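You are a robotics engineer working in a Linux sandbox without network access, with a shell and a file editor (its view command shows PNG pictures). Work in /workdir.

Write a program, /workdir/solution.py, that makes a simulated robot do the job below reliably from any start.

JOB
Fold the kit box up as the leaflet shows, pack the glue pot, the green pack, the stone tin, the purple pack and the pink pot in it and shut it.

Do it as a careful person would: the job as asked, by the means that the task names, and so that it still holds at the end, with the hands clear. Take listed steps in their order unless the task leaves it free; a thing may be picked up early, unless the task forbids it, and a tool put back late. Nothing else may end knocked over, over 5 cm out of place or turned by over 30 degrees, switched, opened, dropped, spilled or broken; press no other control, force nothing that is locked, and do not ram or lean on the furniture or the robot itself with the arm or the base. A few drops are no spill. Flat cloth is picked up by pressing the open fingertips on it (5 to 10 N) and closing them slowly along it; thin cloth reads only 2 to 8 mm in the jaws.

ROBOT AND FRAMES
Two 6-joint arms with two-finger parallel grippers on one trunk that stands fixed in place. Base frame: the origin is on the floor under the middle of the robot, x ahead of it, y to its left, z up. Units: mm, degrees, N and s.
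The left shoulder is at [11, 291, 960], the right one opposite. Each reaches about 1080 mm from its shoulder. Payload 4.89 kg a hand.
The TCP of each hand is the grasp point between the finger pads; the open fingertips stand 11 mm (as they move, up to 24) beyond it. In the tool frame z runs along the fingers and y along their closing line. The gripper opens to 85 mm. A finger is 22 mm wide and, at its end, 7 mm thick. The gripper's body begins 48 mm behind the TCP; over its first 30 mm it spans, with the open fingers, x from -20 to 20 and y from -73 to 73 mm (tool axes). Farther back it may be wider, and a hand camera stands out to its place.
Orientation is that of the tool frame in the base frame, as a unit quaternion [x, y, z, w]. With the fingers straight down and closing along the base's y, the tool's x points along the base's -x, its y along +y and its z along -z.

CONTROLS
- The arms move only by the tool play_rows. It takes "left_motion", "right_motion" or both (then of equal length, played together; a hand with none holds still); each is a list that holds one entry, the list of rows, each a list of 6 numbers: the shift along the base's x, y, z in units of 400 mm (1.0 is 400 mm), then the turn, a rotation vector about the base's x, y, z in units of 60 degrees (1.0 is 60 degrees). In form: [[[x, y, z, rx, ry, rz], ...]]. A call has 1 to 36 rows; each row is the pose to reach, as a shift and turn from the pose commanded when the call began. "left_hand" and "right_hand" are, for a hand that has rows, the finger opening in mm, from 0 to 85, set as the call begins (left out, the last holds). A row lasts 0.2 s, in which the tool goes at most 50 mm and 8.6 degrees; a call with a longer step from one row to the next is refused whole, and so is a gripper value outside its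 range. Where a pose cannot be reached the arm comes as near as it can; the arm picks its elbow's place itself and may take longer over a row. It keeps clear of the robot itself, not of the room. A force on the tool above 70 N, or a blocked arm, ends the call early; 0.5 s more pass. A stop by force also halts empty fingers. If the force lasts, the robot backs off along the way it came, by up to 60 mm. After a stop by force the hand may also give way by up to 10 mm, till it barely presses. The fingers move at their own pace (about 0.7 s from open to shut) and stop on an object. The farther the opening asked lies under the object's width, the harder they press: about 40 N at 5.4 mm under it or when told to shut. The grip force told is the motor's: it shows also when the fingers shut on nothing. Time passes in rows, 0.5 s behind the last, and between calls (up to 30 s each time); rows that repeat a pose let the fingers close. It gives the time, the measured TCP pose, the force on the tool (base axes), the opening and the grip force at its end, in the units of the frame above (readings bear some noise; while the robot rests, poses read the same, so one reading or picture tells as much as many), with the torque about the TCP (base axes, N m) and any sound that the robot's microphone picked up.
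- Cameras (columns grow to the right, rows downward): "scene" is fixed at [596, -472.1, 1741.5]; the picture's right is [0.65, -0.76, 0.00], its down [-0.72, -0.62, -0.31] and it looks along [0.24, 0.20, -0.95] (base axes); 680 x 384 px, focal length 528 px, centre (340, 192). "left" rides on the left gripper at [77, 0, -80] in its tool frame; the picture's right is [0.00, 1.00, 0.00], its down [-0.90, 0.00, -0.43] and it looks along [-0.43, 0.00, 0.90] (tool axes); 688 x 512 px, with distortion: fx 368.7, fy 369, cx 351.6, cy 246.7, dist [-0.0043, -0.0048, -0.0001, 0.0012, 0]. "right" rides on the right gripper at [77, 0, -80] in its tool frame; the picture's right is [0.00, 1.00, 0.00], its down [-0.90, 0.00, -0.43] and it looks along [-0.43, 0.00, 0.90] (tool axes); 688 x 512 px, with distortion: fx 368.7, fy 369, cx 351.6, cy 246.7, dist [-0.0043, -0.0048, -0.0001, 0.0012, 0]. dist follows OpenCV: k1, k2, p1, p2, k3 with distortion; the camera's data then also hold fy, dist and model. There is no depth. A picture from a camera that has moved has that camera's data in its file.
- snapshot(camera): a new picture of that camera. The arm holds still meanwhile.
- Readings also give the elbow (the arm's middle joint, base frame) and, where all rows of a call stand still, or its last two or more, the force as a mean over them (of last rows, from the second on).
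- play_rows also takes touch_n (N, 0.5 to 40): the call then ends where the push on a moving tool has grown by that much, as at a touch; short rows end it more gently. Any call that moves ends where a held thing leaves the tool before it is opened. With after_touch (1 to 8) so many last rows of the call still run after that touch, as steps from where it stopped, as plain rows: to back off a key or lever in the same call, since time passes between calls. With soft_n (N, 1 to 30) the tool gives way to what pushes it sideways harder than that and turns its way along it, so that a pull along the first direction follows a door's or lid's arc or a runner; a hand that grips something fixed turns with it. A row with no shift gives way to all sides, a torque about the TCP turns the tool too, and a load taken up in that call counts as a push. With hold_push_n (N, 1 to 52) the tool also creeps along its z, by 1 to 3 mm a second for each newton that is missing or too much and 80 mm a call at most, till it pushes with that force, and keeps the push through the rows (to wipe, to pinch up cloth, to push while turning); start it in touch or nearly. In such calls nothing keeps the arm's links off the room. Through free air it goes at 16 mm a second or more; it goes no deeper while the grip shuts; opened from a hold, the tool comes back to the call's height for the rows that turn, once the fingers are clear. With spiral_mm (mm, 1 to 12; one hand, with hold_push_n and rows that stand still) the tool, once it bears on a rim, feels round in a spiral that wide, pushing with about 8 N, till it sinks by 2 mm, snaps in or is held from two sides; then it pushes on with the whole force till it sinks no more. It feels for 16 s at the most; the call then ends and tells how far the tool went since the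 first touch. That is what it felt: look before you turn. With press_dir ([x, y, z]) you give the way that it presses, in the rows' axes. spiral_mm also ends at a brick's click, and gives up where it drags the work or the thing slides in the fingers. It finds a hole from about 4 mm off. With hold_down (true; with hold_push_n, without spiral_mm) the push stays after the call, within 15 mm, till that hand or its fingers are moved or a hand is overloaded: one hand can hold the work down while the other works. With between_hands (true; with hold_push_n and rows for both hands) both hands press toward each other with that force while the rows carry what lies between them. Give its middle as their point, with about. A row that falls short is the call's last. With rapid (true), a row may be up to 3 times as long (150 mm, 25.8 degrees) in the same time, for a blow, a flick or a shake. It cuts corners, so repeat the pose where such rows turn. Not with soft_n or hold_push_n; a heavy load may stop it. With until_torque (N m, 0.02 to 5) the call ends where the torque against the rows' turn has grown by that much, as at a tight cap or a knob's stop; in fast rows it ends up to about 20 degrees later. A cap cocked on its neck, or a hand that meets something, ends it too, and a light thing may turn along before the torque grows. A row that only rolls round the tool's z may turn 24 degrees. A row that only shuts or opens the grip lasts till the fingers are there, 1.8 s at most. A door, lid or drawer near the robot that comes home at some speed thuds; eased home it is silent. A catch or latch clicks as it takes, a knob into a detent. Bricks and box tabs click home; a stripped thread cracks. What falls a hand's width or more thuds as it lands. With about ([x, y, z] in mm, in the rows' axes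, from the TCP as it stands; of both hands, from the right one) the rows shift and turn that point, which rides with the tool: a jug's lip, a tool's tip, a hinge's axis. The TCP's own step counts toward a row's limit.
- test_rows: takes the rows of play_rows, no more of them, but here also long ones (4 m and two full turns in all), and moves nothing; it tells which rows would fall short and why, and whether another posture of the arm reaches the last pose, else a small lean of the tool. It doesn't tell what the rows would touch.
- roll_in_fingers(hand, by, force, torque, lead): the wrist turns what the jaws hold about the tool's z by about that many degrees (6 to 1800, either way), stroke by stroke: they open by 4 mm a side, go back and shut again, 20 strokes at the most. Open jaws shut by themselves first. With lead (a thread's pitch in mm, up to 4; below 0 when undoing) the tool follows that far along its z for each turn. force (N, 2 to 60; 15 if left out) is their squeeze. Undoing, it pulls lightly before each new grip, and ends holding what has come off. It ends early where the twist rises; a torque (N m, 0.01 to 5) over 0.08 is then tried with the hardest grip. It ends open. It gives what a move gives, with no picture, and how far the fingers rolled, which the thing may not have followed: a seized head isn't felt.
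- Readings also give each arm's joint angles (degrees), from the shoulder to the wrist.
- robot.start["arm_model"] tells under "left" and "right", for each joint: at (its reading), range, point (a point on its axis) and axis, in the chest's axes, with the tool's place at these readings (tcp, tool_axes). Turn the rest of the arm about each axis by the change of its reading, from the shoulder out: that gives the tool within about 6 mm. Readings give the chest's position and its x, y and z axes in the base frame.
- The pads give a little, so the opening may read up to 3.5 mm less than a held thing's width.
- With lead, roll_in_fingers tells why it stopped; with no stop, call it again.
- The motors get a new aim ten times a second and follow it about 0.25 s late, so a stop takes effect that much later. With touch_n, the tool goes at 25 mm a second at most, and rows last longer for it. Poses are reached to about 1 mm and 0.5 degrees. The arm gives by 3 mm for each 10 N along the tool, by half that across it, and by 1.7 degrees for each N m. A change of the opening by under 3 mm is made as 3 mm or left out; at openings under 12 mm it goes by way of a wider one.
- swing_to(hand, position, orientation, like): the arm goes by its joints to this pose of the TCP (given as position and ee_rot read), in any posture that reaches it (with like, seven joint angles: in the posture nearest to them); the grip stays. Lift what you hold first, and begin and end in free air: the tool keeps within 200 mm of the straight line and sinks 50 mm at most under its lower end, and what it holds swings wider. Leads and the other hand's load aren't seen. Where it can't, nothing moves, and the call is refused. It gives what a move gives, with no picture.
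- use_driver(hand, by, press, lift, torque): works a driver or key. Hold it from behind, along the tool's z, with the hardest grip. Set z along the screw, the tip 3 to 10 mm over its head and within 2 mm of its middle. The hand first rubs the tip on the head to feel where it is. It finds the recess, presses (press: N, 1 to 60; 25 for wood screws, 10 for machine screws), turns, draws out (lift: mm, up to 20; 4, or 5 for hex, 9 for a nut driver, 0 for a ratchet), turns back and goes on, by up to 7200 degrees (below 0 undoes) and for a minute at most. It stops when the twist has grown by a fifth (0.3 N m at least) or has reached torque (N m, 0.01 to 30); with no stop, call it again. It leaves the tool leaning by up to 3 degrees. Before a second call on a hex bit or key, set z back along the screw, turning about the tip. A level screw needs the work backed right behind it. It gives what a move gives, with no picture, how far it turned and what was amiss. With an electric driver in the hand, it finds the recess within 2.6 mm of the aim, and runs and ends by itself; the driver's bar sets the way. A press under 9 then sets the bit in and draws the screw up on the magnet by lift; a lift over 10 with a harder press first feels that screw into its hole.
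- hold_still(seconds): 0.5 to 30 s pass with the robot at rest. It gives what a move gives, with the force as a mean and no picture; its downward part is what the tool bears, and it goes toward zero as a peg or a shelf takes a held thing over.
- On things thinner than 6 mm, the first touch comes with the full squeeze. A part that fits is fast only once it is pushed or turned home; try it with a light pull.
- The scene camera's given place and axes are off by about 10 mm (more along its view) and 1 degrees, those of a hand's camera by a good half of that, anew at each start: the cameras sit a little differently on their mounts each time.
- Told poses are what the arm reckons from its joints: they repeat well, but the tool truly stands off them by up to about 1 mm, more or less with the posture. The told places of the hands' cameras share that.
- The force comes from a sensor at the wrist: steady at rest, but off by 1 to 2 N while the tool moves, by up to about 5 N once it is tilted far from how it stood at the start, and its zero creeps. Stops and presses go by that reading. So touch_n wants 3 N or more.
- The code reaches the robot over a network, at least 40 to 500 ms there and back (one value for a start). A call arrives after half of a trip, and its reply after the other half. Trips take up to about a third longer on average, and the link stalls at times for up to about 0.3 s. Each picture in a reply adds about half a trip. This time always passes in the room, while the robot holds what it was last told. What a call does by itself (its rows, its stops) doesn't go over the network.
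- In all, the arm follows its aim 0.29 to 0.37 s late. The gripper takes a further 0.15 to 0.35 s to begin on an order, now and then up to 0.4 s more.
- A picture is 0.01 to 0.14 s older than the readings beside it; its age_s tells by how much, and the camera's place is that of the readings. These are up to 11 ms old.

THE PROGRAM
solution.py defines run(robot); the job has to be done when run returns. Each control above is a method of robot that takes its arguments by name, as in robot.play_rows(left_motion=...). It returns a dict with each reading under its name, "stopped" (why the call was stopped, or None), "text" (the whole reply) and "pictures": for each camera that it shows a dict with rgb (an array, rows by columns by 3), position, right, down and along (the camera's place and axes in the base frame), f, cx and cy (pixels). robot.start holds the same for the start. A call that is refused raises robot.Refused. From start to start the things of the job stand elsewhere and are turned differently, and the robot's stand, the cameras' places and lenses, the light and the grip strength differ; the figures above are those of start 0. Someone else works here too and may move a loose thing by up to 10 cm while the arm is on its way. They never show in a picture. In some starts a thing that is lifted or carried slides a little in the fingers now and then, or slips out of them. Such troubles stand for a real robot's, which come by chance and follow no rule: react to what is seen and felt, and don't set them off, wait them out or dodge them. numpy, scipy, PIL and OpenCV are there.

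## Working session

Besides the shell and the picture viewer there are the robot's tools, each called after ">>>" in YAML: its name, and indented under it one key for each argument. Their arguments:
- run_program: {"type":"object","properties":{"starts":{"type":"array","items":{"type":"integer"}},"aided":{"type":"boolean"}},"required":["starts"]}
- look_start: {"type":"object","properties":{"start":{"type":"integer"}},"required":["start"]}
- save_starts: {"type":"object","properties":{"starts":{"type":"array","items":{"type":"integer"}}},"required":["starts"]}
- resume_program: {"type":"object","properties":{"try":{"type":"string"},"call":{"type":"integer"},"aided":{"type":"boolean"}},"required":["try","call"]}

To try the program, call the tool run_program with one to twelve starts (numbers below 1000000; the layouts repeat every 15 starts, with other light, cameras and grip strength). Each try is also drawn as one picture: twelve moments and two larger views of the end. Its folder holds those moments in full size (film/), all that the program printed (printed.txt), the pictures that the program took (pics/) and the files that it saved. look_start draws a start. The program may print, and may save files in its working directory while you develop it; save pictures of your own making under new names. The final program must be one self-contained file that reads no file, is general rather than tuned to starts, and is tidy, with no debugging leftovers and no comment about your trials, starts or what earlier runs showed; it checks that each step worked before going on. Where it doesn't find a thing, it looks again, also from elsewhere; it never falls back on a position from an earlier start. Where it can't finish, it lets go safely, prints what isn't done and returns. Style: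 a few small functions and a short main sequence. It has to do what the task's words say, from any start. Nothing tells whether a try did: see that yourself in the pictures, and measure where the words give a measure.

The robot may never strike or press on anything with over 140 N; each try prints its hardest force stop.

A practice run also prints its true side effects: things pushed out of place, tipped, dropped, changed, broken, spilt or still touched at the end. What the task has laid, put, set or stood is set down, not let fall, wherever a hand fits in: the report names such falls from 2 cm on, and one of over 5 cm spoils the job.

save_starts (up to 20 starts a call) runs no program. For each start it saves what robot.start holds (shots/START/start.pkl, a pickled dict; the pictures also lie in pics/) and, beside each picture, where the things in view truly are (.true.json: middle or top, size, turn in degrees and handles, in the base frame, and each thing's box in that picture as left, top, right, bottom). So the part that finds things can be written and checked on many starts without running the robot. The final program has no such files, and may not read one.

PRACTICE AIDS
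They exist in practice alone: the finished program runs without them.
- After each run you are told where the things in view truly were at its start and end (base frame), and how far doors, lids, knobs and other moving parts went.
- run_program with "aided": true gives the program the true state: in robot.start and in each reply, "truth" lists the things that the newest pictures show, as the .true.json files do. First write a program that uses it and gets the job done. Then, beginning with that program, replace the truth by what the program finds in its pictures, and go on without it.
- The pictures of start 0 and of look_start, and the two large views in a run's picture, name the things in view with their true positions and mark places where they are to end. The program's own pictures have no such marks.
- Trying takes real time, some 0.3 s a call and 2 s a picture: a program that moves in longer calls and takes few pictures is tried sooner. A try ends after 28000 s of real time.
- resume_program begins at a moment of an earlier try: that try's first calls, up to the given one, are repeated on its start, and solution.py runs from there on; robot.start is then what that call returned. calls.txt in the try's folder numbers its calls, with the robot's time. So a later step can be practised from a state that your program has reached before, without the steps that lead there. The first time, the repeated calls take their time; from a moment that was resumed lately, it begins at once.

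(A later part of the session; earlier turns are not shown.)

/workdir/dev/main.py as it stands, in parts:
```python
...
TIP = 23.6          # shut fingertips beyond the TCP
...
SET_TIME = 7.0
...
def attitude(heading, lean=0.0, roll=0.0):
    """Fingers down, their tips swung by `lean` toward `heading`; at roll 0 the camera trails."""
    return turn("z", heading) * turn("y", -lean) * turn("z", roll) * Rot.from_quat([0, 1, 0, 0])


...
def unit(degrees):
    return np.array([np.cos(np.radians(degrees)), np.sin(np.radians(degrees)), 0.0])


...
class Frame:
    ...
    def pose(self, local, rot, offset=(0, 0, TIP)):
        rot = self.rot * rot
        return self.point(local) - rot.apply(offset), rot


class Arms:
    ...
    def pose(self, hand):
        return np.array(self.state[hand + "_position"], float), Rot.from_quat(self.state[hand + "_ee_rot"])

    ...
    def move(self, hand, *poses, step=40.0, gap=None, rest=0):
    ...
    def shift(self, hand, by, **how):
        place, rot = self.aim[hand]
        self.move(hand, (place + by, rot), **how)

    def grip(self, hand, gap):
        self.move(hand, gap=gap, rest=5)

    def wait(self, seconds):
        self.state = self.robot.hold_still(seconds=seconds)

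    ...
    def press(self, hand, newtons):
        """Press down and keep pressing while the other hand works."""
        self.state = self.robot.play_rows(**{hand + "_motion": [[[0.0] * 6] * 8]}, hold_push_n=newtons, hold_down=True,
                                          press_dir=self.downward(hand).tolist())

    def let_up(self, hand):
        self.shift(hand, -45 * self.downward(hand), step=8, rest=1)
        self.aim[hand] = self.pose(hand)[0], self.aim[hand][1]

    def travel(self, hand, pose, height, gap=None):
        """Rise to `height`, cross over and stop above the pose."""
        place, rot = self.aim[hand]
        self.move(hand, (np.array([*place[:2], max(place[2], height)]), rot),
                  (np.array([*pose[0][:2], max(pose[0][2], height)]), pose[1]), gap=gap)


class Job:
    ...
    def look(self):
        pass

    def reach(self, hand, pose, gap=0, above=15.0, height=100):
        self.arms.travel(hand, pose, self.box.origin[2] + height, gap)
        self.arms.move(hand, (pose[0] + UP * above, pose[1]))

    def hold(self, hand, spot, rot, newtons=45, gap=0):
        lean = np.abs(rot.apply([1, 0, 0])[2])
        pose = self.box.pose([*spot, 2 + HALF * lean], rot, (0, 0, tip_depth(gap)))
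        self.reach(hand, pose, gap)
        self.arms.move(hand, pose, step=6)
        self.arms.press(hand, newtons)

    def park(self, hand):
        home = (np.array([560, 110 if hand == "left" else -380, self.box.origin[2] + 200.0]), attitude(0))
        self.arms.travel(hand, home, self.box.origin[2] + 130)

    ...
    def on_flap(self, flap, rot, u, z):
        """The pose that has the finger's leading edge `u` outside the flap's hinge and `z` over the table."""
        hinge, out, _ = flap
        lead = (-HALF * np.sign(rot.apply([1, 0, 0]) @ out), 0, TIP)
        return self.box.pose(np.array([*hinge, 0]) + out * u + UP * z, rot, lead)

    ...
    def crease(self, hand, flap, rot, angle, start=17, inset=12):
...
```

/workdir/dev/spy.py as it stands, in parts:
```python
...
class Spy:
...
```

```bash
cd /workdir && cat dev/main.py && cat solution.py && cat dev/aid.py dev/spy.py dev/lg.sh
```

```text
import re

import cv2
from spy import log
import numpy as np
from scipy.spatial.transform import Rotation as Rot

HANDS = ("left", "right")
TIP = 23.6          # shut fingertips beyond the TCP
HALF = 11.0         # half of a finger's width
SET = 0.6           # share of a fold that a crease keeps
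SET_TIME = 7.0


def turn(axis, degrees):
    return Rot.from_euler(axis, degrees, degrees=True)


def attitude(heading, lean=0.0, roll=0.0):
    """Fingers down, their tips swung by `lean` toward `heading`; at roll 0 the camera trails."""
    return turn("z", heading) * turn("y", -lean) * turn("z", roll) * Rot.from_quat([0, 1, 0, 0])


def tip_depth(gap):
    return 10.5 + np.sqrt(57.15 ** 2 - (gap / 2 - 5.5) ** 2) - 43.55


def unit(degrees):
    return np.array([np.cos(np.radians(degrees)), np.sin(np.radians(degrees)), 0.0])


UP = np.array([0.0, 0.0, 1.0])


class Frame:
    def __init__(self, x, y, z, yaw):
        self.origin, self.yaw, self.rot = np.array([x, y, z], float), yaw, turn("z", yaw)

    def point(self, local):
        return self.origin + self.rot.apply(local)

    def pose(self, local, rot, offset=(0, 0, TIP)):
        rot = self.rot * rot
        return self.point(local) - rot.apply(offset), rot


class Arms:
    def __init__(self, robot):
        self.robot, self.state = robot, robot.start
        self.aim = {hand: self.pose(hand) for hand in HANDS}

    def pose(self, hand):
        return np.array(self.state[hand + "_position"], float), Rot.from_quat(self.state[hand + "_ee_rot"])

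    def force(self, hand):
        return np.array(self.state[hand + "_force"], float)

    def gap(self, hand):
        return self.state[hand + "_finger_gap"]

    def move(self, hand, *poses, step=40.0, gap=None, rest=0):
        path = [self.aim[hand]]
        for place, rot in poses:
            start, start_rot = path[-1]
            swing = (rot * start_rot.inv()).as_rotvec()
            count = int(max(np.linalg.norm(place - start) / step, np.linalg.norm(swing) / 0.135)) + 1
            path += [(start + (place - start) * k, Rot.from_rotvec(swing * k) * start_rot)
                     for k in np.arange(1, count + 1) / count]
        path = path[1:] + path[-1:] * rest
        for first in range(0, len(path), 36):
            part = path[first:first + 36]
            start, start_rot = self.aim[hand]
            rows = [[*((place - start) / 400).tolist(), *((rot * start_rot.inv()).as_rotvec(degrees=True) / 60).tolist()]
                    for place, rot in part]
            order = {hand + "_motion": [rows]}
            if gap is not None and first == 0:
                order[hand + "_hand"] = float(gap)
            self.state = self.robot.play_rows(**order)
            self.aim[hand] = part[-1]
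            why = self.state["stopped"]
            if why:
                self.aim = {each: self.pose(each) for each in HANDS}
                if "left the tool" not in why:
                    raise RuntimeError(why)
                row = re.search(r"row (\d+)", why)
                return self.move(hand, *path[first + (int(row[1]) - 1 if row else len(part) - 1):], step=step)

    def shift(self, hand, by, **how):
        place, rot = self.aim[hand]
        self.move(hand, (place + by, rot), **how)

    def grip(self, hand, gap):
        self.move(hand, gap=gap, rest=5)

    def wait(self, seconds):
        self.state = self.robot.hold_still(seconds=seconds)

    def downward(self, hand):
        """The way to press so that the arm's give does not drag the work sideways."""
        back = self.aim[hand][0] * (-1, -1, 0) + (60, 420 if hand == "left" else -420, 0)
        way = 0.16 * back / np.linalg.norm(back) - UP
        return way / np.linalg.norm(way)

    def press(self, hand, newtons):
        """Press down and keep pressing while the other hand works."""
        self.state = self.robot.play_rows(**{hand + "_motion": [[[0.0] * 6] * 8]}, hold_push_n=newtons, hold_down=True,
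                                          press_dir=self.downward(hand).tolist())

    def let_up(self, hand):
        self.shift(hand, -45 * self.downward(hand), step=8, rest=1)
        self.aim[hand] = self.pose(hand)[0], self.aim[hand][1]

    def travel(self, hand, pose, height, gap=None):
        """Rise to `height`, cross over and stop above the pose."""
        place, rot = self.aim[hand]
        self.move(hand, (np.array([*place[:2], max(place[2], height)]), rot),
                  (np.array([*pose[0][:2], max(pose[0][2], height)]), pose[1]), gap=gap)


class Job:
    def __init__(self, robot):
        self.arms = Arms(robot)
        self.box = None

    def look(self):
        pass

    def reach(self, hand, pose, gap=0, above=15.0, height=100):
        self.arms.travel(hand, pose, self.box.origin[2] + height, gap)
        self.arms.move(hand, (pose[0] + UP * above, pose[1]))

    def hold(self, hand, spot, rot, newtons=45, gap=0):
        lean = np.abs(rot.apply([1, 0, 0])[2])
        pose = self.box.pose([*spot, 2 + HALF * lean], rot, (0, 0, tip_depth(gap)))
        self.reach(hand, pose, gap)
        self.arms.move(hand, pose, step=6)
        self.arms.press(hand, newtons)

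    def park(self, hand):
        home = (np.array([560, 110 if hand == "left" else -380, self.box.origin[2] + 200.0]), attitude(0))
        self.arms.travel(hand, home, self.box.origin[2] + 130)

    def slide_box(self, hand, x, y):
        pose = self.box.pose([0, 0, 2], attitude(0), (0, 0, tip_depth(70)))
        self.reach(hand, pose, 70)
        self.arms.move(hand, (pose[0] - UP * 8, pose[1]), step=5, rest=1)
        place, rot = self.arms.aim[hand]
        back = turn("z", -self.box.yaw)
        goal = np.array([x, y, self.box.origin[2]])
        self.arms.move(hand, (place + goal - self.box.origin, back * rot), step=6)
        self.arms.shift(hand, UP * 20, step=5, gap=85)

    def on_flap(self, flap, rot, u, z):
        """The pose that has the finger's leading edge `u` outside the flap's hinge and `z` over the table."""
        hinge, out, _ = flap
        lead = (-HALF * np.sign(rot.apply([1, 0, 0]) @ out), 0, TIP)
        return self.box.pose(np.array([*hinge, 0]) + out * u + UP * z, rot, lead)

    def pry(self, hand, flap, rot, angle=45):
        """Catch the edge of a flap that lies on the table and lift it by friction."""
        length, out = flap[2], self.box.rot.apply(flap[1])
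        for squeeze in (15, 18, 21, 24):
            self.reach(hand, self.on_flap(flap, rot, length + 8, 0), height=50)
            self.arms.move(hand, self.on_flap(flap, rot, length + 8, -2), step=5)
            for radius in length - np.arange(2, 14, 2):
                self.arms.move(hand, self.on_flap(flap, rot, radius, -2), step=4, rest=1)
                if self.arms.force(hand) @ out > 6:
                    break
            radius -= (squeeze - self.arms.force(hand) @ out) / 3
            arc = [(radius - a / 15) * unit(a) for a in (0, 3, 6, 10, 14, 19, 24, 30, 37, angle)]
            self.arms.move(hand, *[self.on_flap(flap, rot, u, z - 2) for u, z, _ in arc], rest=10)
            caught = self.arms.force(hand) @ (out + UP) > 5
            u, z, _ = (length + 10) * unit(angle)
            self.arms.move(hand, self.on_flap(flap, rot, u, z), self.on_flap(flap, rot, length + 10, z), step=8)
            if caught:
                return
        raise RuntimeError("pry")

    def crease(self, hand, flap, rot, angle, start=17, inset=12):
        length = flap[2]

        def at(a):
            c, s, _ = unit(a)
            if a < 90:
                return self.on_flap(flap, rot, length * c + s - 2 * c, length * s - inset)
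            return self.on_flap(flap, rot, (length - inset) * c + s, 1 + (length - inset) * s - c)

        self.arms.move(hand, self.on_flap(flap, rot, length + 8, 30), self.on_flap(flap, rot, length + 8, 3), step=12)
        self.arms.move(hand, *[at(a) for a in np.linspace(start, angle, 24)])
        self.arms.wait(SET_TIME)
        self.arms.move(hand, *[at(a) for a in np.linspace(angle, angle * SET - 25, 8)])

    def fold_ear(self, hand, sx, sy, rot, angle):
        corner = np.array([86 * sx, 77.5 * sy, 22])
        axes = rot.as_matrix()

        def at(a, radius=42):
            c, s, _ = unit(a)
            along, push = np.array([-sx * s, sy * c, 0]), np.array([-sx * c, -sy * s, 0])
            x, y = np.abs(push @ axes[:, :2])
            return self.box.pose(corner + along * radius - push * (1 + max(11 * x + 6.5 * y, 7.5 * x + 13 * y)), rot)

        self.reach(hand, at(-55), above=45)
        self.arms.move(hand, at(-55), step=12)
        self.arms.move(hand, *[at(a) for a in np.linspace(-45, angle, 28)])
        self.arms.wait(SET_TIME)
        self.arms.move(hand, *[at(a) for a in np.linspace(angle, angle * SET - 15, 8)])
        self.arms.shift(hand, UP * 50, step=15)

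    def sides(self):
        rot = attitude(0)
        for sx in (1, -1):
            self.look()
            self.hold("left", (-22 * sx, 20), attitude(-90, 28))
            out = unit(90 - 90 * sx)
            self.pry("right", ((86 * sx, 20), out, 51.5), rot)
            self.look()
            self.crease("right", ((86 * sx, -45), out, 51.5), rot, 158)
            self.look()
            self.arms.let_up("left")
            self.arms.travel("right", self.box.pose((0, -150, 100), rot), 860)

    def back_ears(self):
        self.look()
        self.hold("left", (0, 35), attitude(-90, 28))
        for sx in (1, -1):
            self.fold_ear("right", sx, -1, attitude(0), 145)
            self.look()
        self.arms.let_up("left")
        self.park("left")

    def front_ears(self):
        self.look()
        self.hold("right", (0, -35), attitude(90, 25))
        for sx in (1, -1):
            self.fold_ear("left", sx, 1, attitude(-90, 8), 145)
            self.look()

    def front_wall(self):
        rot, out = attitude(-90), unit(90)
        inner, wall = ((0, 137), out, 53), ((0, 80.5), out, 59.5)
        self.pry("left", inner, rot)
        self.look()
        self.crease("left", inner, rot, 150)
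        self.look()
        self.arms.shift("left", np.array([0, 15, 0]))
        self.pry("left", wall, rot)
        self.look()
        self.crease("left", wall, rot, 88)
        self.look()
        self.arms.shift("left", np.array([0, 20, 10]))

    def lock_front(self):
        def at(u, z, lean, gap=32):
            rot = attitude(-90, lean, 90)
            side = np.sign(rot.apply([0, 1, 0])[1])
            return self.box.pose((-35, 80.5 + u, z), rot, (0, side * gap / 2, tip_depth(gap)))

        self.reach("left", at(65, 38, 50), gap=32, above=30, height=120)
        self.arms.move("left", at(65, 38, 50), at(30, 38, 50), at(1, 41, 50), at(1, 41, 25), at(1, 41, 0), at(1, 18, 0), step=6)
        for gap, z in ((24, 15), (17, 13), (8.5, 12)):
            self.arms.move("left", at(1, z, 0, gap), gap=gap, rest=6)
        self.look()
        self.arms.let_up("right")
        rot = attitude(180, 30, -90)
        top = self.box.pose((62, 77, 60), rot)
        self.arms.move("right", self.box.pose((62, 0, 90), rot), (top[0] + UP * 12, rot))
        self.arms.move("right", top, step=5)
        self.arms.press("right", 35)
        self.look()
        self.arms.let_up("right")
        self.arms.move("right", self.box.pose((62, -60, 110), rot))
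        self.arms.grip("left", 25)
        self.arms.shift("left", UP * 70, step=15)
        self.look()

    def lid_flaps(self):
        self.look()
        self.hold("left", (0, -170), attitude(-90, 20))
        flap = ((0, -285), unit(-90), 44)
        self.pry("right", flap, attitude(90))
        self.crease("right", ((35, -285), *flap[1:]), attitude(90), 172)
        self.look()
        for sx in (1, -1):
            out = unit(90 - 90 * sx)
            self.arms.travel("right", self.box.pose((100 * sx, -280, 70), attitude(0)), 840)
            self.pry("right", ((82 * sx, -200), out, 43), attitude(0))
            self.look()
            self.crease("right", ((82 * sx, -245), out, 43), attitude(0), 170)
            self.look()
        self.arms.let_up("left")
import sys; sys.path.insert(0,'/workdir/dev')
import main, aid
from spy import *
main.Job.look=aid.truth_look
def run(robot):
    j=main.Job(Spy(robot)); j.look()
    j.lock_front(); j.park('left'); j.look()
    j.slide_box('right',700,-70); j.park('right')
    j.lid_flaps()
import numpy as np, main
from spy import *
def truth_look(self):
    r=self.arms.robot; r.snapshot(camera='scene')
    b=r.truth['kit box']; c=np.array(b['centre'][:2]); yaw=b['yaw']%360-180
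    P=[(0,0)];Q=[c]
    for n,l,flat in (('front wall',(0,80.5),None),('back wall',(0,-80),None),('left side',(86,0),None),('right side',(-86,0),None),('lid',(0,-133),'back wall'),('lid flap',(0,-285),'lid')):
        t=r.now.get('kit box '+n)
        if t and abs(t['pivot'][2]-741)<2: P.append(l);Q.append(t['pivot'][:2])
    P=np.array(P)@[1,1j]; Q=np.array(Q)@[1,1j]
    if len(P)>2: yaw=np.degrees(np.angle(np.sum((Q-Q.mean())*np.conj(P-P.mean()))))
    o=Q.mean()-P.mean()*np.exp(1j*np.radians(yaw))
    self.box=main.Frame(o.real,o.imag,740,yaw); log('look',f1([o.real,o.imag,yaw]),r.state())
"""dev wrapper: logs calls, clearances and truth"""
import numpy as np, builtins, json, pickle
from kin import *
SH={'right side':'RS','left side':'LS','right front ear':'RF','left front ear':'LF','right back ear':'RB','left back ear':'LB','front wall':'FW','wall top':'WT','inner wall':'IW','back wall':'BW','lid':'LID','lid flap':'FL','right lid wing':'RW','left lid wing':'LW'}
def log(*a):
    with open('log.txt','a') as f: builtins.print(*a,file=f)
def f1(v): return '['+' '.join(f'{x:.1f}' for x in v)+']'
class Spy:
    def __init__(s,robot,check=True):
        s.r=robot; s.start=robot.start; s.Refused=robot.Refused; s.last=robot.start; s.truth={}; s.now={}; s.n=0; s.K=load(7); s.check=check; s.shown=''
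        s.upd(robot.start)
    def upd(s,r):
        s.now={t['name']:t for t in r.get('truth') or []}; s.truth.update(s.now)
    def ang(s,k): return s.truth['kit box '+{v:k for k,v in SH.items()}[k]]['now']
    def state(s):
        b=s.now.get('kit box')
        return ' '.join(f"{v}={s.now['kit box '+k]['now']:.0f}" for k,v in SH.items() if 'kit box '+k in s.now and abs(s.now['kit box '+k]['now'])>1.5)+(f" @{b['centre'][0]:.0f},{b['centre'][1]:.0f},{b['centre'][2]:.0f},{b['yaw']%360-180:.0f},t{b['tilt']}" if b else '')
    def clear(s,kw):
        l=s.last; out=[]; n=max(len(kw.get(h+'_motion',[[]])[0]) for h in ('left','right'))
        q={h:np.array(l[h+'_joint angles'])[IDX] for h in s.K}; m=[999,999,999]
        for i in sorted(set(list(range(2,n,3))+[n-1])):
            S={}
            for h in s.K:
                if h+'_motion' in kw:
                    row=np.array(kw[h+'_motion'][0][i]); p=np.array(l[h+'_position'])+row[:3]*400; R=Rot.from_rotvec(row[3:]*60,degrees=True)*Rot.from_quat(l[h+'_ee_rot'])
                    q[h],e=s.K[h].ik(p,R.as_matrix(),q[h],25)
                    if e>2: out.append(f'IK!{h}{e:.0f}')
                S[h]=arm_spheres(s.K[h],q[h],kw.get(h+'_hand',l[h+'_finger_gap']))
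            a,b=np.vstack(S['left']),np.vstack(S['right'])
            m[0]=min(m[0],gapd(a,b)); m[1]=min(m[1],(b[:,1]-b[:,3]).min()+590)
        if m[0]<25: out.append(f'ARMS{m[0]:.0f}')
        if m[1]<25: out.append(f'WALL{m[1]:.0f}')
        return ' '.join(sorted(set(out)))
    def __getattr__(s,name):
        def call(**kw):
            c=s.clear(kw) if name=='play_rows' and s.check else ''
            r=getattr(s.r,name)(**kw); s.upd(r); s.n+=1
            if 'time' in r:
                s.last=r
                odd=[f'{k}: {v}'[:140] for k,v in r.items() if not k.startswith('stopped') and not any(k.endswith(e) for e in ('position','ee_rot','force','torque','gap','angles','elbow','axes','text','time','truth','pictures',' of','pressing with'))]
                hs=[h for h in ('left','right') if h+'_motion' in kw] or ['left','right']
                st=s.state(); 
                log(f"{s.n} {r['time']:.0f}s",*[f"{h[0].upper()}{f1(r[h+'_position'])} F{f1(r[h+'_force'])} g{r[h+'_finger_gap']:.0f}" for h in hs],(r['stopped'] or '')[:60],*odd,c,'|',st if st!=s.shown else ''); s.shown=st
            return r
        return call
#!/bin/bash
# short log of a run
cat /workdir/runs/$1*/log.txt | cut -c1-220 | grep -v -E "^(look|left_|right_|chest|time)" | grep -v -E "g[0-9]+ +\| $" | sed 's/,741,\([-0-9]*\),t0/,\1/; s/RS=90 //; s/LS=90 //; s/RF=90 //; s/LF=90 //;s/FW=90 //'
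```

```bash
cd /workdir && ls runs && tail -5 runs/028_start7/calls.txt && cat dev/kin.py dev/viz.py dev/mont.py
```

```text
002_start7
003_start7
004_start7
005_start7
006_start7
007_start7
008_start7
009_start7
010_start7
011_start7
012_start7
013_start7
014_start7
015_start7
016_start7
017_start7
018_start7
019_start7
020_start7
021_start7
022_start7
023_start7
024_start7
025_start7
026_start7
027_start7
028_start7
187 434.5 s play_rows
188 442.1 s hold_still
189 444.3 s play_rows
190 444.4 s snapshot
191 446.5 s play_rows
import numpy as np, pickle
from scipy.spatial.transform import Rotation as Rot
DOWN = Rot.from_quat([0,1,0,0])
def rz(a): return Rot.from_euler('z',a,degrees=True)
def ry(a): return Rot.from_euler('y',a,degrees=True)
def rx(a): return Rot.from_euler('x',a,degrees=True)
IDX=[0,1,3,4,5,6]
def rod(a,t):
    K=np.array([[0,-a[2],a[1]],[a[2],0,-a[0]],[-a[1],a[0],0]])
    return np.eye(3)+np.sin(t)*K+(1-np.cos(t))*K@K
class Kin:
    def __init__(s,start,h):
        m=start['arm_model'][h]; c=np.array(start['chest position'])
        s.q0=np.array(m['at'])[IDX]; s.ax=np.array(m['axis'])[IDX]; s.ax/=np.linalg.norm(s.ax,axis=1)[:,None]
        s.pt=np.array(m['point'])[IDX]+c; s.tcp=np.array(m['tcp'])+c; s.R0=np.array(m['tool_axes']).T
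        s.rng=np.array(m['range'])[IDX]
    def fk(s,q):
        R=np.eye(3); t=np.zeros(3); ax=[]; pt=[]
        for i in range(6):
            ax.append(R@s.ax[i]); pt.append(R@s.pt[i]+t)
            Ri=rod(s.ax[i],np.radians(q[i]-s.q0[i]))
            t=t+R@(s.pt[i]-Ri@s.pt[i]); R=R@Ri
        return R@s.tcp+t, R@s.R0, np.array(ax), np.array(pt)
    def ik(s,p,Rm,q=None,it=60):
        q=np.array(s.q0 if q is None else q,float)
        for _ in range(it):
            P,R,ax,pt=s.fk(q)
            e=np.r_[np.array(p)-P, 300*Rot.from_matrix(Rm@R.T).as_rotvec()]
            if np.linalg.norm(e)<0.1: break
            J=np.vstack([np.cross(ax,P-pt).T,300*ax.T])
            dq=np.degrees(np.linalg.solve(J.T@J+100*np.eye(6),J.T@e))
            dq*=min(1,15/np.abs(dq).max())
            q=np.clip(q+dq,s.rng[:,0],s.rng[:,1])
        return q,np.linalg.norm(e)
def load(i=7):
    st=pickle.load(open(f'/workdir/shots/{i}/start.pkl','rb'))
    return {h:Kin(st,h) for h in ('left','right')}
def ori(az,tilt,roll=0): return rz(az)*ry(-tilt)*rz(roll)*DOWN
def seg(a,b,r,d=12):
    a=np.array(a,float); b=np.array(b,float); n=max(2,int(np.linalg.norm(b-a)/d)+2)
    return np.c_[np.linspace(a,b,n),np.full(n,r)]
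def tipz(gap):
    s=(42.5-gap/2); dy=37-s+0.0   # spring link 57 long
    return 11+np.sqrt(57.15**2-(dy)**2)-np.sqrt(57.15**2-37**2)
def hand_spheres(gap=0):
    g=gap/2; t=tipz(gap); S=[]
    for sg in (1,-1):
        for x in (-7,0,7):
            S.append(seg((x,sg*(g+3.5),t-3.5),(x,sg*(g+3.5),t-36),3.5,4))
        for x in (-3,3): S.append(seg((x,sg*(g+8),t-10),(x,sg*(g+8),t-36),5,5))
        ko=60+13*gap/85
        for x in (-7,7):
            S.append(seg((x,sg*(g+6),t-44),(x,sg*(g+25),t-50),7,6))
            S.append(seg((x,sg*(g+25),t-50),(x,sg*(ko-7),-62-20*gap/85),7,7))
        for x in (-13,13): S.append(seg((x,sg*(g+6),t-44),(x,sg*13,-80),6.5,7))
        S.append(seg((0,sg*(ko-8),-62-20*gap/85),(0,sg*30,-88),10,8))
        S.append(seg((0,sg*22,-70),(0,sg*22,-85),20,8))
    S.append(seg((0,0,-68),(0,0,-70),20))
    S.append(seg((0,0,-112),(0,0,-200),38.5))
    for y in (-8,8): S.append(seg((81,y,-86),(85,y,-95),14)); S.append(seg((-47,y,-76),(-47,y,-92),12,8))
    S.append(seg((37,0,-110),(75,0,-92),8))
    return np.vstack(S)
def arm_spheres(k,q,gap=0):
    P,R,ax,pt=k.fk(q); h=hand_spheres(gap); h[:,:3]=h[:,:3]@R.T+P
    z=R[:,2]; W=P-242*z; n=ax[3]*np.sign((W-pt[3])@ax[3]); 
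    a5=ax[4]*np.sign((pt[4]-W)@ax[4]); W4=W+99.7*a5; F=W4-127*n
    b=pt[0]; E=pt[2]+n*((F-pt[2])@n)
    S=[seg(W+40*z,W-25*z,42,15),seg(W,W4+25*a5,42,15),seg(W4,F-25*n,42,15),seg(F,E,42,25),seg(E-10*n,E+150*n,60,25),seg(E+131*n,b+138*n,55,30)]
    return h,np.vstack(S)
def gapd(A,B):
    d=np.linalg.norm(A[:,None,:3]-B[None,:,:3],axis=2)-A[:,None,3]-B[None,:,3]
    return d.min()
import numpy as np, cv2, json, glob
def loadpic(f):
    c=json.load(open(f.replace('.png','.json'))); c['rgb']=cv2.imread(f)[:,:,::-1].copy()
    for k in ('position','right','down','along'): c[k]=np.array(c[k],float)
    return c
def project(c,P):
    d=np.asarray(P,float)-np.asarray(c['position'])
    z=d@np.asarray(c['along']); x=d@np.asarray(c['right'])/z; y=d@np.asarray(c['down'])/z
    if 'dist' in c:
        k1,k2,p1,p2,k3=c['dist']; r=np.minimum(x*x+y*y,3); g=1+r*(k1+r*(k2+r*k3))
        x,y=x*g+2*p1*x*y+p2*(r+2*x*x), y*g+p1*(r+2*y*y)+2*p2*x*y
    uv=np.stack([c['cx']+c['f']*x,c['cy']+c.get('fy',c['f'])*y],-1)
    uv[z<=0]=-1e4
    return uv
def ortho(c,org,yaw,xr,yr,z,s=2):
    # image: columns = -Y, rows = -X
    X,Y=np.meshgrid(np.arange(xr[1],xr[0],-1/s),np.arange(yr[1],yr[0],-1/s),indexing='ij')
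    a=np.radians(yaw)
    P=np.stack([org[0]+X*np.cos(a)-Y*np.sin(a),org[1]+X*np.sin(a)+Y*np.cos(a),np.full_like(X,z)],-1)
    uv=project(c,P).astype(np.float32)
    return cv2.remap(c['rgb'],uv[...,0],uv[...,1],cv2.INTER_CUBIC)
import sys,cv2,glob,numpy as np
# usage: mont.py run pattern first last cols scale
run,pat=sys.argv[1:3]; a,b,cols=map(int,sys.argv[3:6]); sc=float(sys.argv[6]) if len(sys.argv)>6 else 1
d=glob.glob(f'/workdir/runs/{run}*')[0]
f=sorted(x for p in pat.split(',') for x in glob.glob(f'{d}/pics/*{p}.png'))
f=f[a:b] if b else f[a:]
ims=[]
for x in f:
    im=cv2.imread(x)
    if 'scene' not in x: im=im[::-1,::-1]
    o=np.zeros((512 if pat!='scene' else 384,688,3),np.uint8); o[:im.shape[0],:im.shape[1]]=im
    o=cv2.resize(o,None,fx=sc,fy=sc,interpolation=cv2.INTER_CUBIC if sc>1 else cv2.INTER_AREA)
    cv2.putText(o,x.split('/')[-1][:-4],(5,18),0,.6,(0,255,255),2); ims.append(o)
while len(ims)%cols: ims.append(ims[0]*0)
cv2.imwrite(sys.argv[7] if len(sys.argv)>7 else '/tmp/a.png',np.vstack([np.hstack(ims[i:i+cols]) for i in range(0,len(ims),cols)]))
```

View /workdir/start0/pics/000_scene.png

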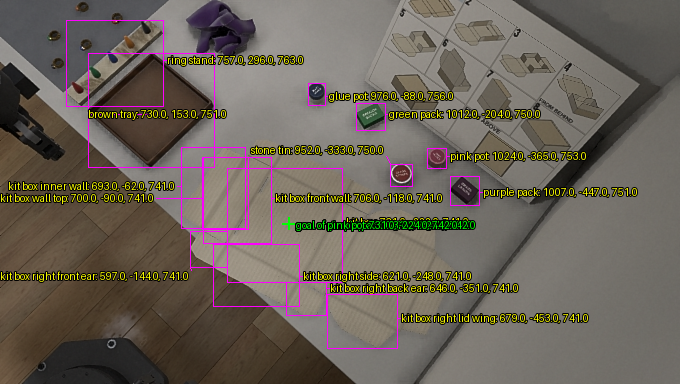

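```bash
cd /workdir && ls runs/028_start7 runs/028_start7/film runs/028_start7/pics | head -70; cat shots/7/pics/*scene.true.json | head -c 6000; dev/lg.sh 028 | tail -50
```

```text
runs/028_start7:
calls.txt
film
film.png
log.txt
pics
printed.txt
solution.py

runs/028_start7/film:
00_13s.png
01_48s.png
02_74s.png
03_104s.png
04_138s.png
05_184s.png
06_217s.png
07_273s.png
08_305s.png
09_336s.png
10_395s.png
11_447s.png

runs/028_start7/pics:
151_scene.json
151_scene.png
161_scene.json
161_scene.png
166_scene.json
166_scene.png
171_scene.json
171_scene.png
173_scene.json
173_scene.png
182_scene.json
182_scene.png
200_scene.json
200_scene.png
208_scene.json
208_scene.png
213_scene.json
213_scene.png
221_scene.json
221_scene.png
226_scene.json
226_scene.png
{"time_s": 0.0, "things": [{"name": "kit box", "centre": [762.0, -203.0, 741.0], "size": [172.0, 161.0, 2.0], "yaw": 178.0, "tilt": 0, "foot_top_z": [740.0, 742.0], "box": [272, 201, 380, 304]}, {"name": "glue pot", "centre": [957.0, -94.0, 756.0], "size": [34.0, 34.0, 33.0], "yaw": -161.0, "tilt": 0, "foot_top_z": [740.0, 773.0], "box": [204, 259, 225, 279]}, {"name": "kit box inside", "top": [762.0, -204.0, 742.0], "size": [146.0, 126.0], "yaw": 178.0}, {"name": "green pack", "centre": [986.0, -201.0, 750.0], "size": [48.0, 34.0, 20.0], "yaw": -113.0, "tilt": 0, "foot_top_z": [740.0, 760.0], "box": [208, 201, 237, 231]}, {"name": "stone tin", "centre": [951.0, -314.0, 750.0], "size": [42.0, 42.0, 20.0], "yaw": 17.0, "tilt": 0, "foot_top_z": [740.0, 760.0], "box": [248, 162, 269, 183]}, {"name": "purple pack", "centre": [934.0, -426.0, 751.0], "size": [44.0, 32.0, 22.0], "yaw": 91.0, "tilt": 0, "foot_top_z": [740.0, 762.0], "box": [274, 116, 296, 142]}, {"name": "pink pot", "centre": [998.0, -401.0, 753.0], "size": [34.0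, 34.0, 26.0], "yaw": -7.0, "tilt": 0, "foot_top_z": [740.0, 766.0], "box": [245, 120, 262, 139]}, {"name": "kit box right back ear", "centre": [646.0, -306.0, 741.0], "handles": [[650.0, -328.0, 741.0]], "moves": "turns", "axis": [-1.0, 0.03, 0.0], "pivot": [646.0, -277.0, 741.0], "now": 0.0, "shut_open": [90.0, 0.0], "box": [381, 205, 409, 238]}, {"name": "kit box right lid wing", "centre": [652.0, -412.0, 741.0], "handles": [[635.0, -424.0, 741.0]], "moves": "turns", "axis": [0.03, 1.0, 0.0], "pivot": [673.0, -410.0, 741.0], "now": 0.0, "shut_open": [90.0, 0.0], "box": [388, 145, 425, 203]}, {"name": "kit box right side", "centre": [649.0, -199.0, 741.0], "moves": "turns", "axis": [0.03, 1.0, 0.0], "pivot": [676.0, -200.0, 741.0], "now": -0.0, "shut_open": [90.0, 0.0], "box": [354, 230, 404, 312]}, {"name": "kit box right front ear", "centre": [653.0, -92.0, 741.0], "handles": [[658.0, -70.0, 741.0]], "moves": "turns", "axis": [1.0, -0.03, 0.0], "pivot": [651.0, -122.0, 741.0], "now": -0.0, "shut_open": [90.0, 0.0], "box": [345, 303, 378, 340]}, {"name": "brown tray", "centre": [730.0, 153.0, 751.0], "size": [184.0, 184.0, 22.0], "yaw": -90.0, "tilt": 0, "foot_top_z": [740.0, 762.0], "box": [244, 373, 282, 384]}, {"name": "kit box inner wall", "centre": [767.0, -38.0, 741.0], "handles": [[768.0, -20.0, 741.0]], "moves": "turns", "axis": [1.0, -0.03, 0.0], "pivot": [766.0, -64.0, 741.0], "now": -0.0, "shut_open": [90.0, 0.0], "box": [252, 301, 342, 358]}, {"name": "kit box wall top", "centre": [766.0, -67.0, 741.0], "moves": "turns", "axis": [1.0, -0.03, 0.0], "pivot": [766.0, -70.0, 741.0], "now": -0.0, "shut_open": [90.0, 0.0], "box": [262, 299, 343, 332]}, {"name": "kit box lid", "centre": [755.0, -412.0, 741.0], "moves": "turns", "axis": [-1.0, 0.03, 0.0], "pivot":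 [757.0, -336.0, 741.0], "now": 0.0, "shut_open": [90.0, 0.0], "box": [313, 119, 409, 205]}, {"name": "kit box back wall", "centre": [758.0, -310.0, 741.0], "moves": "turns", "axis": [-1.0, 0.03, 0.0], "pivot": [759.0, -283.0, 741.0], "now": -0.0, "shut_open": [90.0, 0.0], "box": [302, 178, 388, 228]}]}2 281s L[662.7 -57.4 861.0] F[-0.6 -0.3 0.8] g32   | RS=85 LS=83 RF=83 RB=85 LB=84 FW=50 IW=86 @703,-209,2
4 289s L[667.0 -144.9 789.7] F[-0.2 2.1 13.7] g32   | RS=85 RF=91 LF=91 RB=85 LB=84 WT=23 IW=115 @703,-209,2
5 292s L[665.1 -140.8 779.4] F[-0.6 -1.3 0.0] g25 stopped in row 7 (left hand): the held thing left the tool;   | RS=87 RB=85 LB=84 WT=32 IW=123 @703,-209,2
6 292s L[665.5 -141.1 779.4] F[-2.1 0.9 0.6] g25   | RS=87 RB=85 LB=84 WT=32 IW=124 @703,-209,2
7 295s L[665.0 -137.4 776.8] F[-2.0 1.8 0.4] g17   | RS=88 RB=85 LB=84 WT=42 IW=124 @703,-209,2
8 297s L[665.6 -134.0 776.2] F[-1.0 -1.6 -0.1] g13 stopped in row 7 (left hand): the held thing left the tool;   | RS=88 RB=85 LB=84 WT=51 IW=123 @703,-209,2
9 298s L[665.2 -133.2 775.9] F[0.9 -0.3 0.5] g9   | RS=88 RB=85 LB=84 WT=54 IW=123 @703,-209,2
11 300s R[706.4 -250.7 791.4] F[1.5 2.0 0.0] g0   | RS=88 RB=85 LB=84 WT=56 IW=122 @703,-209,2
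12 302s R[774.0 -130.5 832.6] F[0.9 0.8 0.4] g0   | RS=88 LS=88 RB=85 LB=84 WT=56 IW=122 @703,-210,2
13 304s R[773.9 -130.4 820.4] F[1.0 1.2 0.1] g0   | RS=88 LS=88 RB=85 LB=84 WT=56 IW=122 @703,-209,2
14 305s R[774.1 -131.8 817.1] F[1.2 1.2 3.5] g0 stopped in row 5 (left hand): the held thing left the tool;  heard: click, click  | RS=89 LS=89 RB=85 LB=84 WT=85 IW=96 @703,-210,2
17 309s R[778.2 -266.8 871.3] F[0.5 1.2 -0.2] g0   | RS=89 LS=89 LB=84 WT=85 IW=96 @703,-210,2
18 312s L[664.1 -132.6 776.5] F[-0.3 0.0 -0.2] g25   | RS=89 LS=89 LB=84 WT=83 IW=96 @703,-209,2
21 316s L[559.5 110.3 939.9] F[-0.5 0.0 -0.7] g25   | RS=89 LS=89 RB=85 LB=84 WT=83 IW=96 @703,-209,2
23 321s R[703.1 -209.3 840.6] F[0.6 0.1 0.4] g70   | RS=89 LS=89 RB=85 LB=84 WT=83 IW=96 @703,-209,2
26 326s R[703.2 -158.7 758.1] F[0.5 0.9 2.6] g70 stopped in row 9 (right hand): the held thing left the tool;  | RS=89 LS=89 RB=85 LB=84 WT=83 IW=96 @704,-167,1
27 330s R[702.2 -72.9 757.3] F[-1.9 -7.6 17.9] g71   | RS=89 LS=89 RB=84 LB=84 WT=82 IW=97 @705,-81,1
28 332s R[700.6 -70.2 768.8] F[0.4 0.6 -0.2] g85   | RS=89 LS=89 RB=84 LB=84 WT=82 IW=97 @704,-72,1
29 336s R[561.0 -379.6 939.1] F[0.5 0.7 0.1] g85   | RS=89 WT=82 IW=97 @704,-72,1
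31 340s L[706.1 -234.1 839.7] F[-0.5 -0.4 0.1] g0   | RS=89 LS=89 RB=84 LB=84 @704,-72,1
35 350s R[710.7 -419.7 789.9] F[0.4 0.5 -0.2] g0  WALL-1 | 
36 351s R[710.6 -420.1 777.9] F[-0.1 0.9 0.2] g0  WALL-0 | 
37 352s R[710.1 -420.2 763.4] F[-2.6 1.2 6.3] g0  WALL-1 | 
38 354s R[710.2 -412.4 763.2] F[-0.1 -5.4 5.0] g0  WALL7 | 
39 354s R[710.2 -412.3 763.3] F[-1.0 -10.9 5.3] g0  WALL8 | 
40 359s R[710.4 -401.3 792.1] F[-2.1 -19.8 12.3] g0  WALL9 | RS=89 LS=89 RB=84 LB=84 FL=39 @704,-71,1
41 361s R[710.4 -421.5 801.5] F[0.1 1.0 -0.1] g0  WALL-5 | RS=89 LS=89 RB=84 LB=84 FL=17 @704,-71,1
42 363s R[745.4 -418.7 766.0] F[0.5 0.7 0.6] g0  WALL-1 | 
43 368s R[743.7 -335.7 770.4] F[0.4 -0.8 1.8] g0  ARMS21 WALL11 | RS=89 LS=89 RB=84 LB=84 FL=172 @704,-71,1
45 378s R[744.6 -376.9 794.4] F[0.9 1.1 0.1] g0   | RS=89 LS=89 RB=84 LB=84 FL=102 @704,-71,1
51 389s R[845.8 -268.5 763.4] F[9.9 0.5 3.0] g0  ARMS19 | 
52 394s R[833.0 -268.9 793.7] F[14.0 1.0 8.6] g0  ARMS12 | RS=89 LS=89 RB=84 LB=84 FL=102 LW=45 @704,-71,1
53 395s R[854.3 -268.1 800.1] F[0.2 0.5 -0.1] g0   | RS=89 LS=89 RB=84 LB=84 FL=102 LW=21 @704,-71,1
56 403s R[772.1 -315.0 770.9] F[2.0 0.4 2.4] g0   | RS=89 LS=89 RB=84 LB=84 FL=102 LW=170 @704,-71,1
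58 413s R[812.2 -314.2 792.7] F[0.1 0.6 0.6] g0   | RS=89 LS=89 RB=84 LB=84 FL=102 LW=101 @704,-71,1
65 425s R[588.2 -273.4 786.2] F[-5.1 -0.1 2.7] g0   | RS=89 LS=89 RB=84 LB=84 FL=102 RW=51 LW=101 @705,-70,1
66 427s R[562.4 -274.3 799.5] F[0.3 0.9 0.6] g0   | RS=89 LS=89 RB=84 LB=84 FL=102 RW=24 LW=101 @705,-70,1
69 434s R[648.9 -317.2 770.7] F[-0.6 1.2 2.7] g0   | RS=89 LS=89 RB=84 LB=84 FL=102 RW=171 LW=101 @705,-70,1
71 444s R[608.4 -317.9 792.4] F[0.6 0.7 0.1] g0   | RS=89 LS=89 RB=84 LB=84 FL=102 RW=102 LW=101 @705,-70,1
73 446s L[708.5 -235.3 784.8] F[-0.2 0.3 -0.6] g0   | RS=89 LS=89 RB=84 LB=84 FL=102 RW=102 LW=101 @704,-71,1
```

View /workdir/runs/028_start7/film.png

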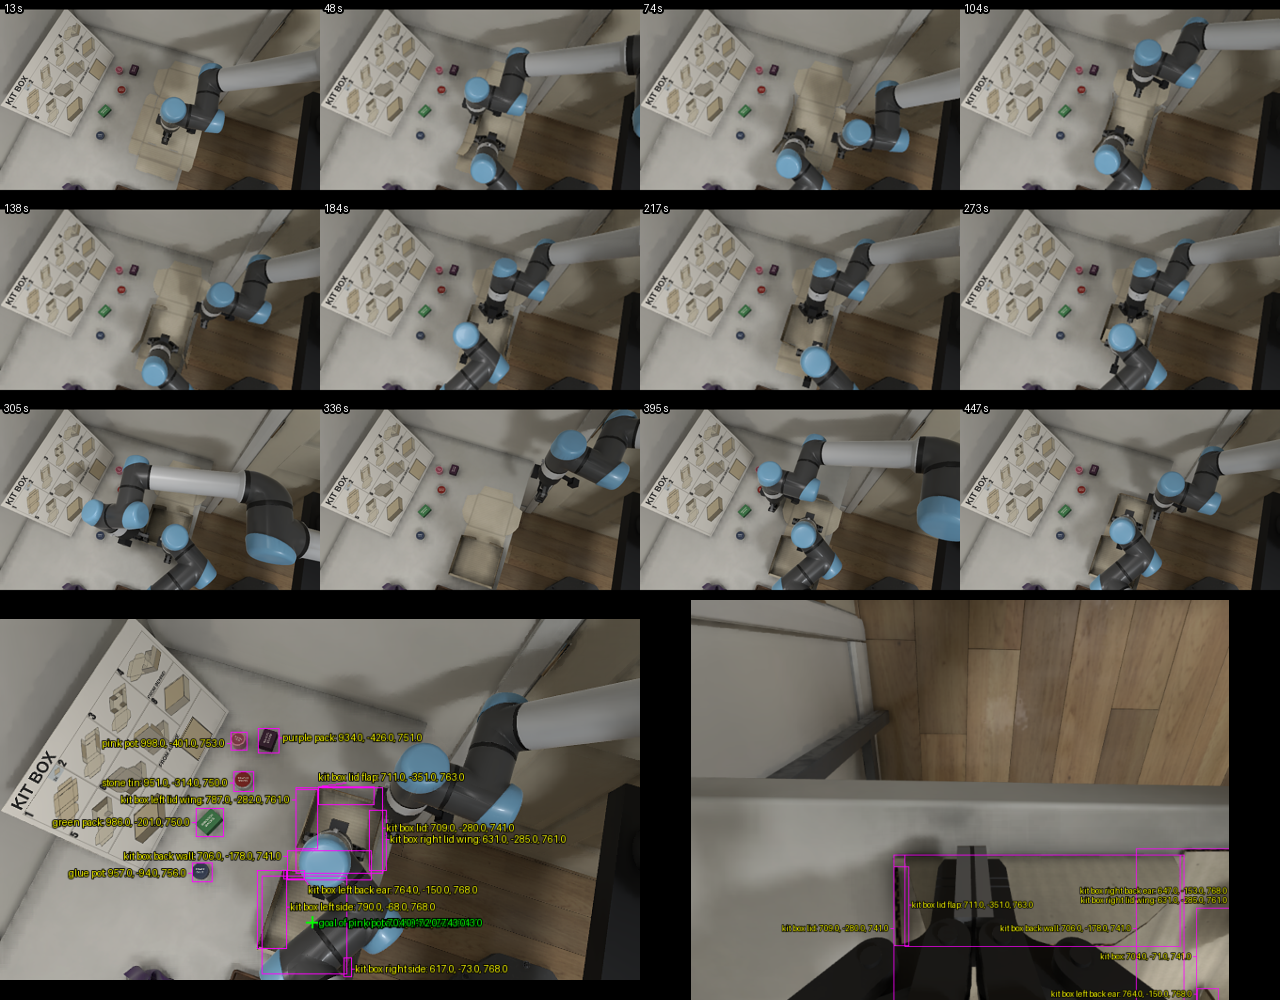

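```bash
cd /workdir && cat >> dev/main.py <<'EOF'

    def back_wall(self):
        def at(angle, lean):
            rot = attitude(-90, lean, 90)
            c, s, _ = unit(angle)
            return self.box.pose((0, -80 - 205.5 * c, 1 + 205.5 * s), rot, (0, 0, TIP + 14))

        self.look()
        self.hold("left", (0, 15), attitude(-90, 28))
        self.reach("right", at(0, 12), gap=30, above=45)
        self.arms.move("right", at(0, 12), step=10)
        self.arms.grip("right", 0)
        self.arms.move("right", *[at(a, 12 + 0.6 * a) for a in np.linspace(2, 42, 16)], rest=10)
        self.look()
        self.arms.move("right", *[at(a, 12 + 0.6 * a) for a in np.linspace(42, 22, 6)])
        self.arms.grip("right", 30)
        place, rot = self.arms.aim["right"]
        self.arms.shift("right", rot.apply([0, 0, -50]), step=15)
        self.look()
        self.arms.travel("right", self.box.pose((0, -310, 100), attitude(90)), 900, gap=0)
        self.crease("right", ((0, -80), unit(-90), 206), attitude(90), 91, start=6)
        self.look()

    def shut(self):
        self.look()
        self.arms.let_up("left")
        rot = attitude(-90, 30)
        top = self.box.pose((0, 82, 53), rot, (0, 0, TIP - 4))
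        top = self.box.pose((0, 82.5, 54), rot, (4, 0, TIP))
        self.reach("left", top, height=120)
        self.arms.move("left", top, step=6)
        self.arms.press("left", 15)
        self.look()
        rot = attitude(90)
        wall, lid = ((0, -80), unit(-90), 206), ((0, -80), unit(-90), 153)
        def at(a):
            c, s, _ = unit(a)
            if a <= 90:
                return self.on_flap(wall, rot, 206 * c + s - 2 * c, 206 * s - 25)
            return self.on_flap(wall, rot, 128 * c + s, 54 + 128 * s - c)
        self.arms.move("right", *[at(a) for a in np.linspace(30, 90, 12)])
        self.look()
        for a0 in range(90, 180, 15):
            self.arms.move("right", *[at(a) for a in np.linspace(a0 + 1, a0 + 15, 8)])
            self.look()
            self.arms.robot.snapshot(camera="left")
        self.arms.press("right", 25)
        self.look()
        self.arms.wait(SET_TIME)
        self.arms.let_up("right")
        self.look()
        self.arms.let_up("left")
        self.park("left")
        self.park("right")
        self.arms.wait(5)
        self.look()
EOF
cat > solution.py <<'EOF'
import sys; sys.path.insert(0,'/workdir/dev')
import main, aid
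from spy import *
main.Job.look=aid.truth_look
def run(robot):
    j=main.Job(Spy(robot)); j.look()
    j.back_wall(); j.shut()
EOF
```

```text
(no output)
```

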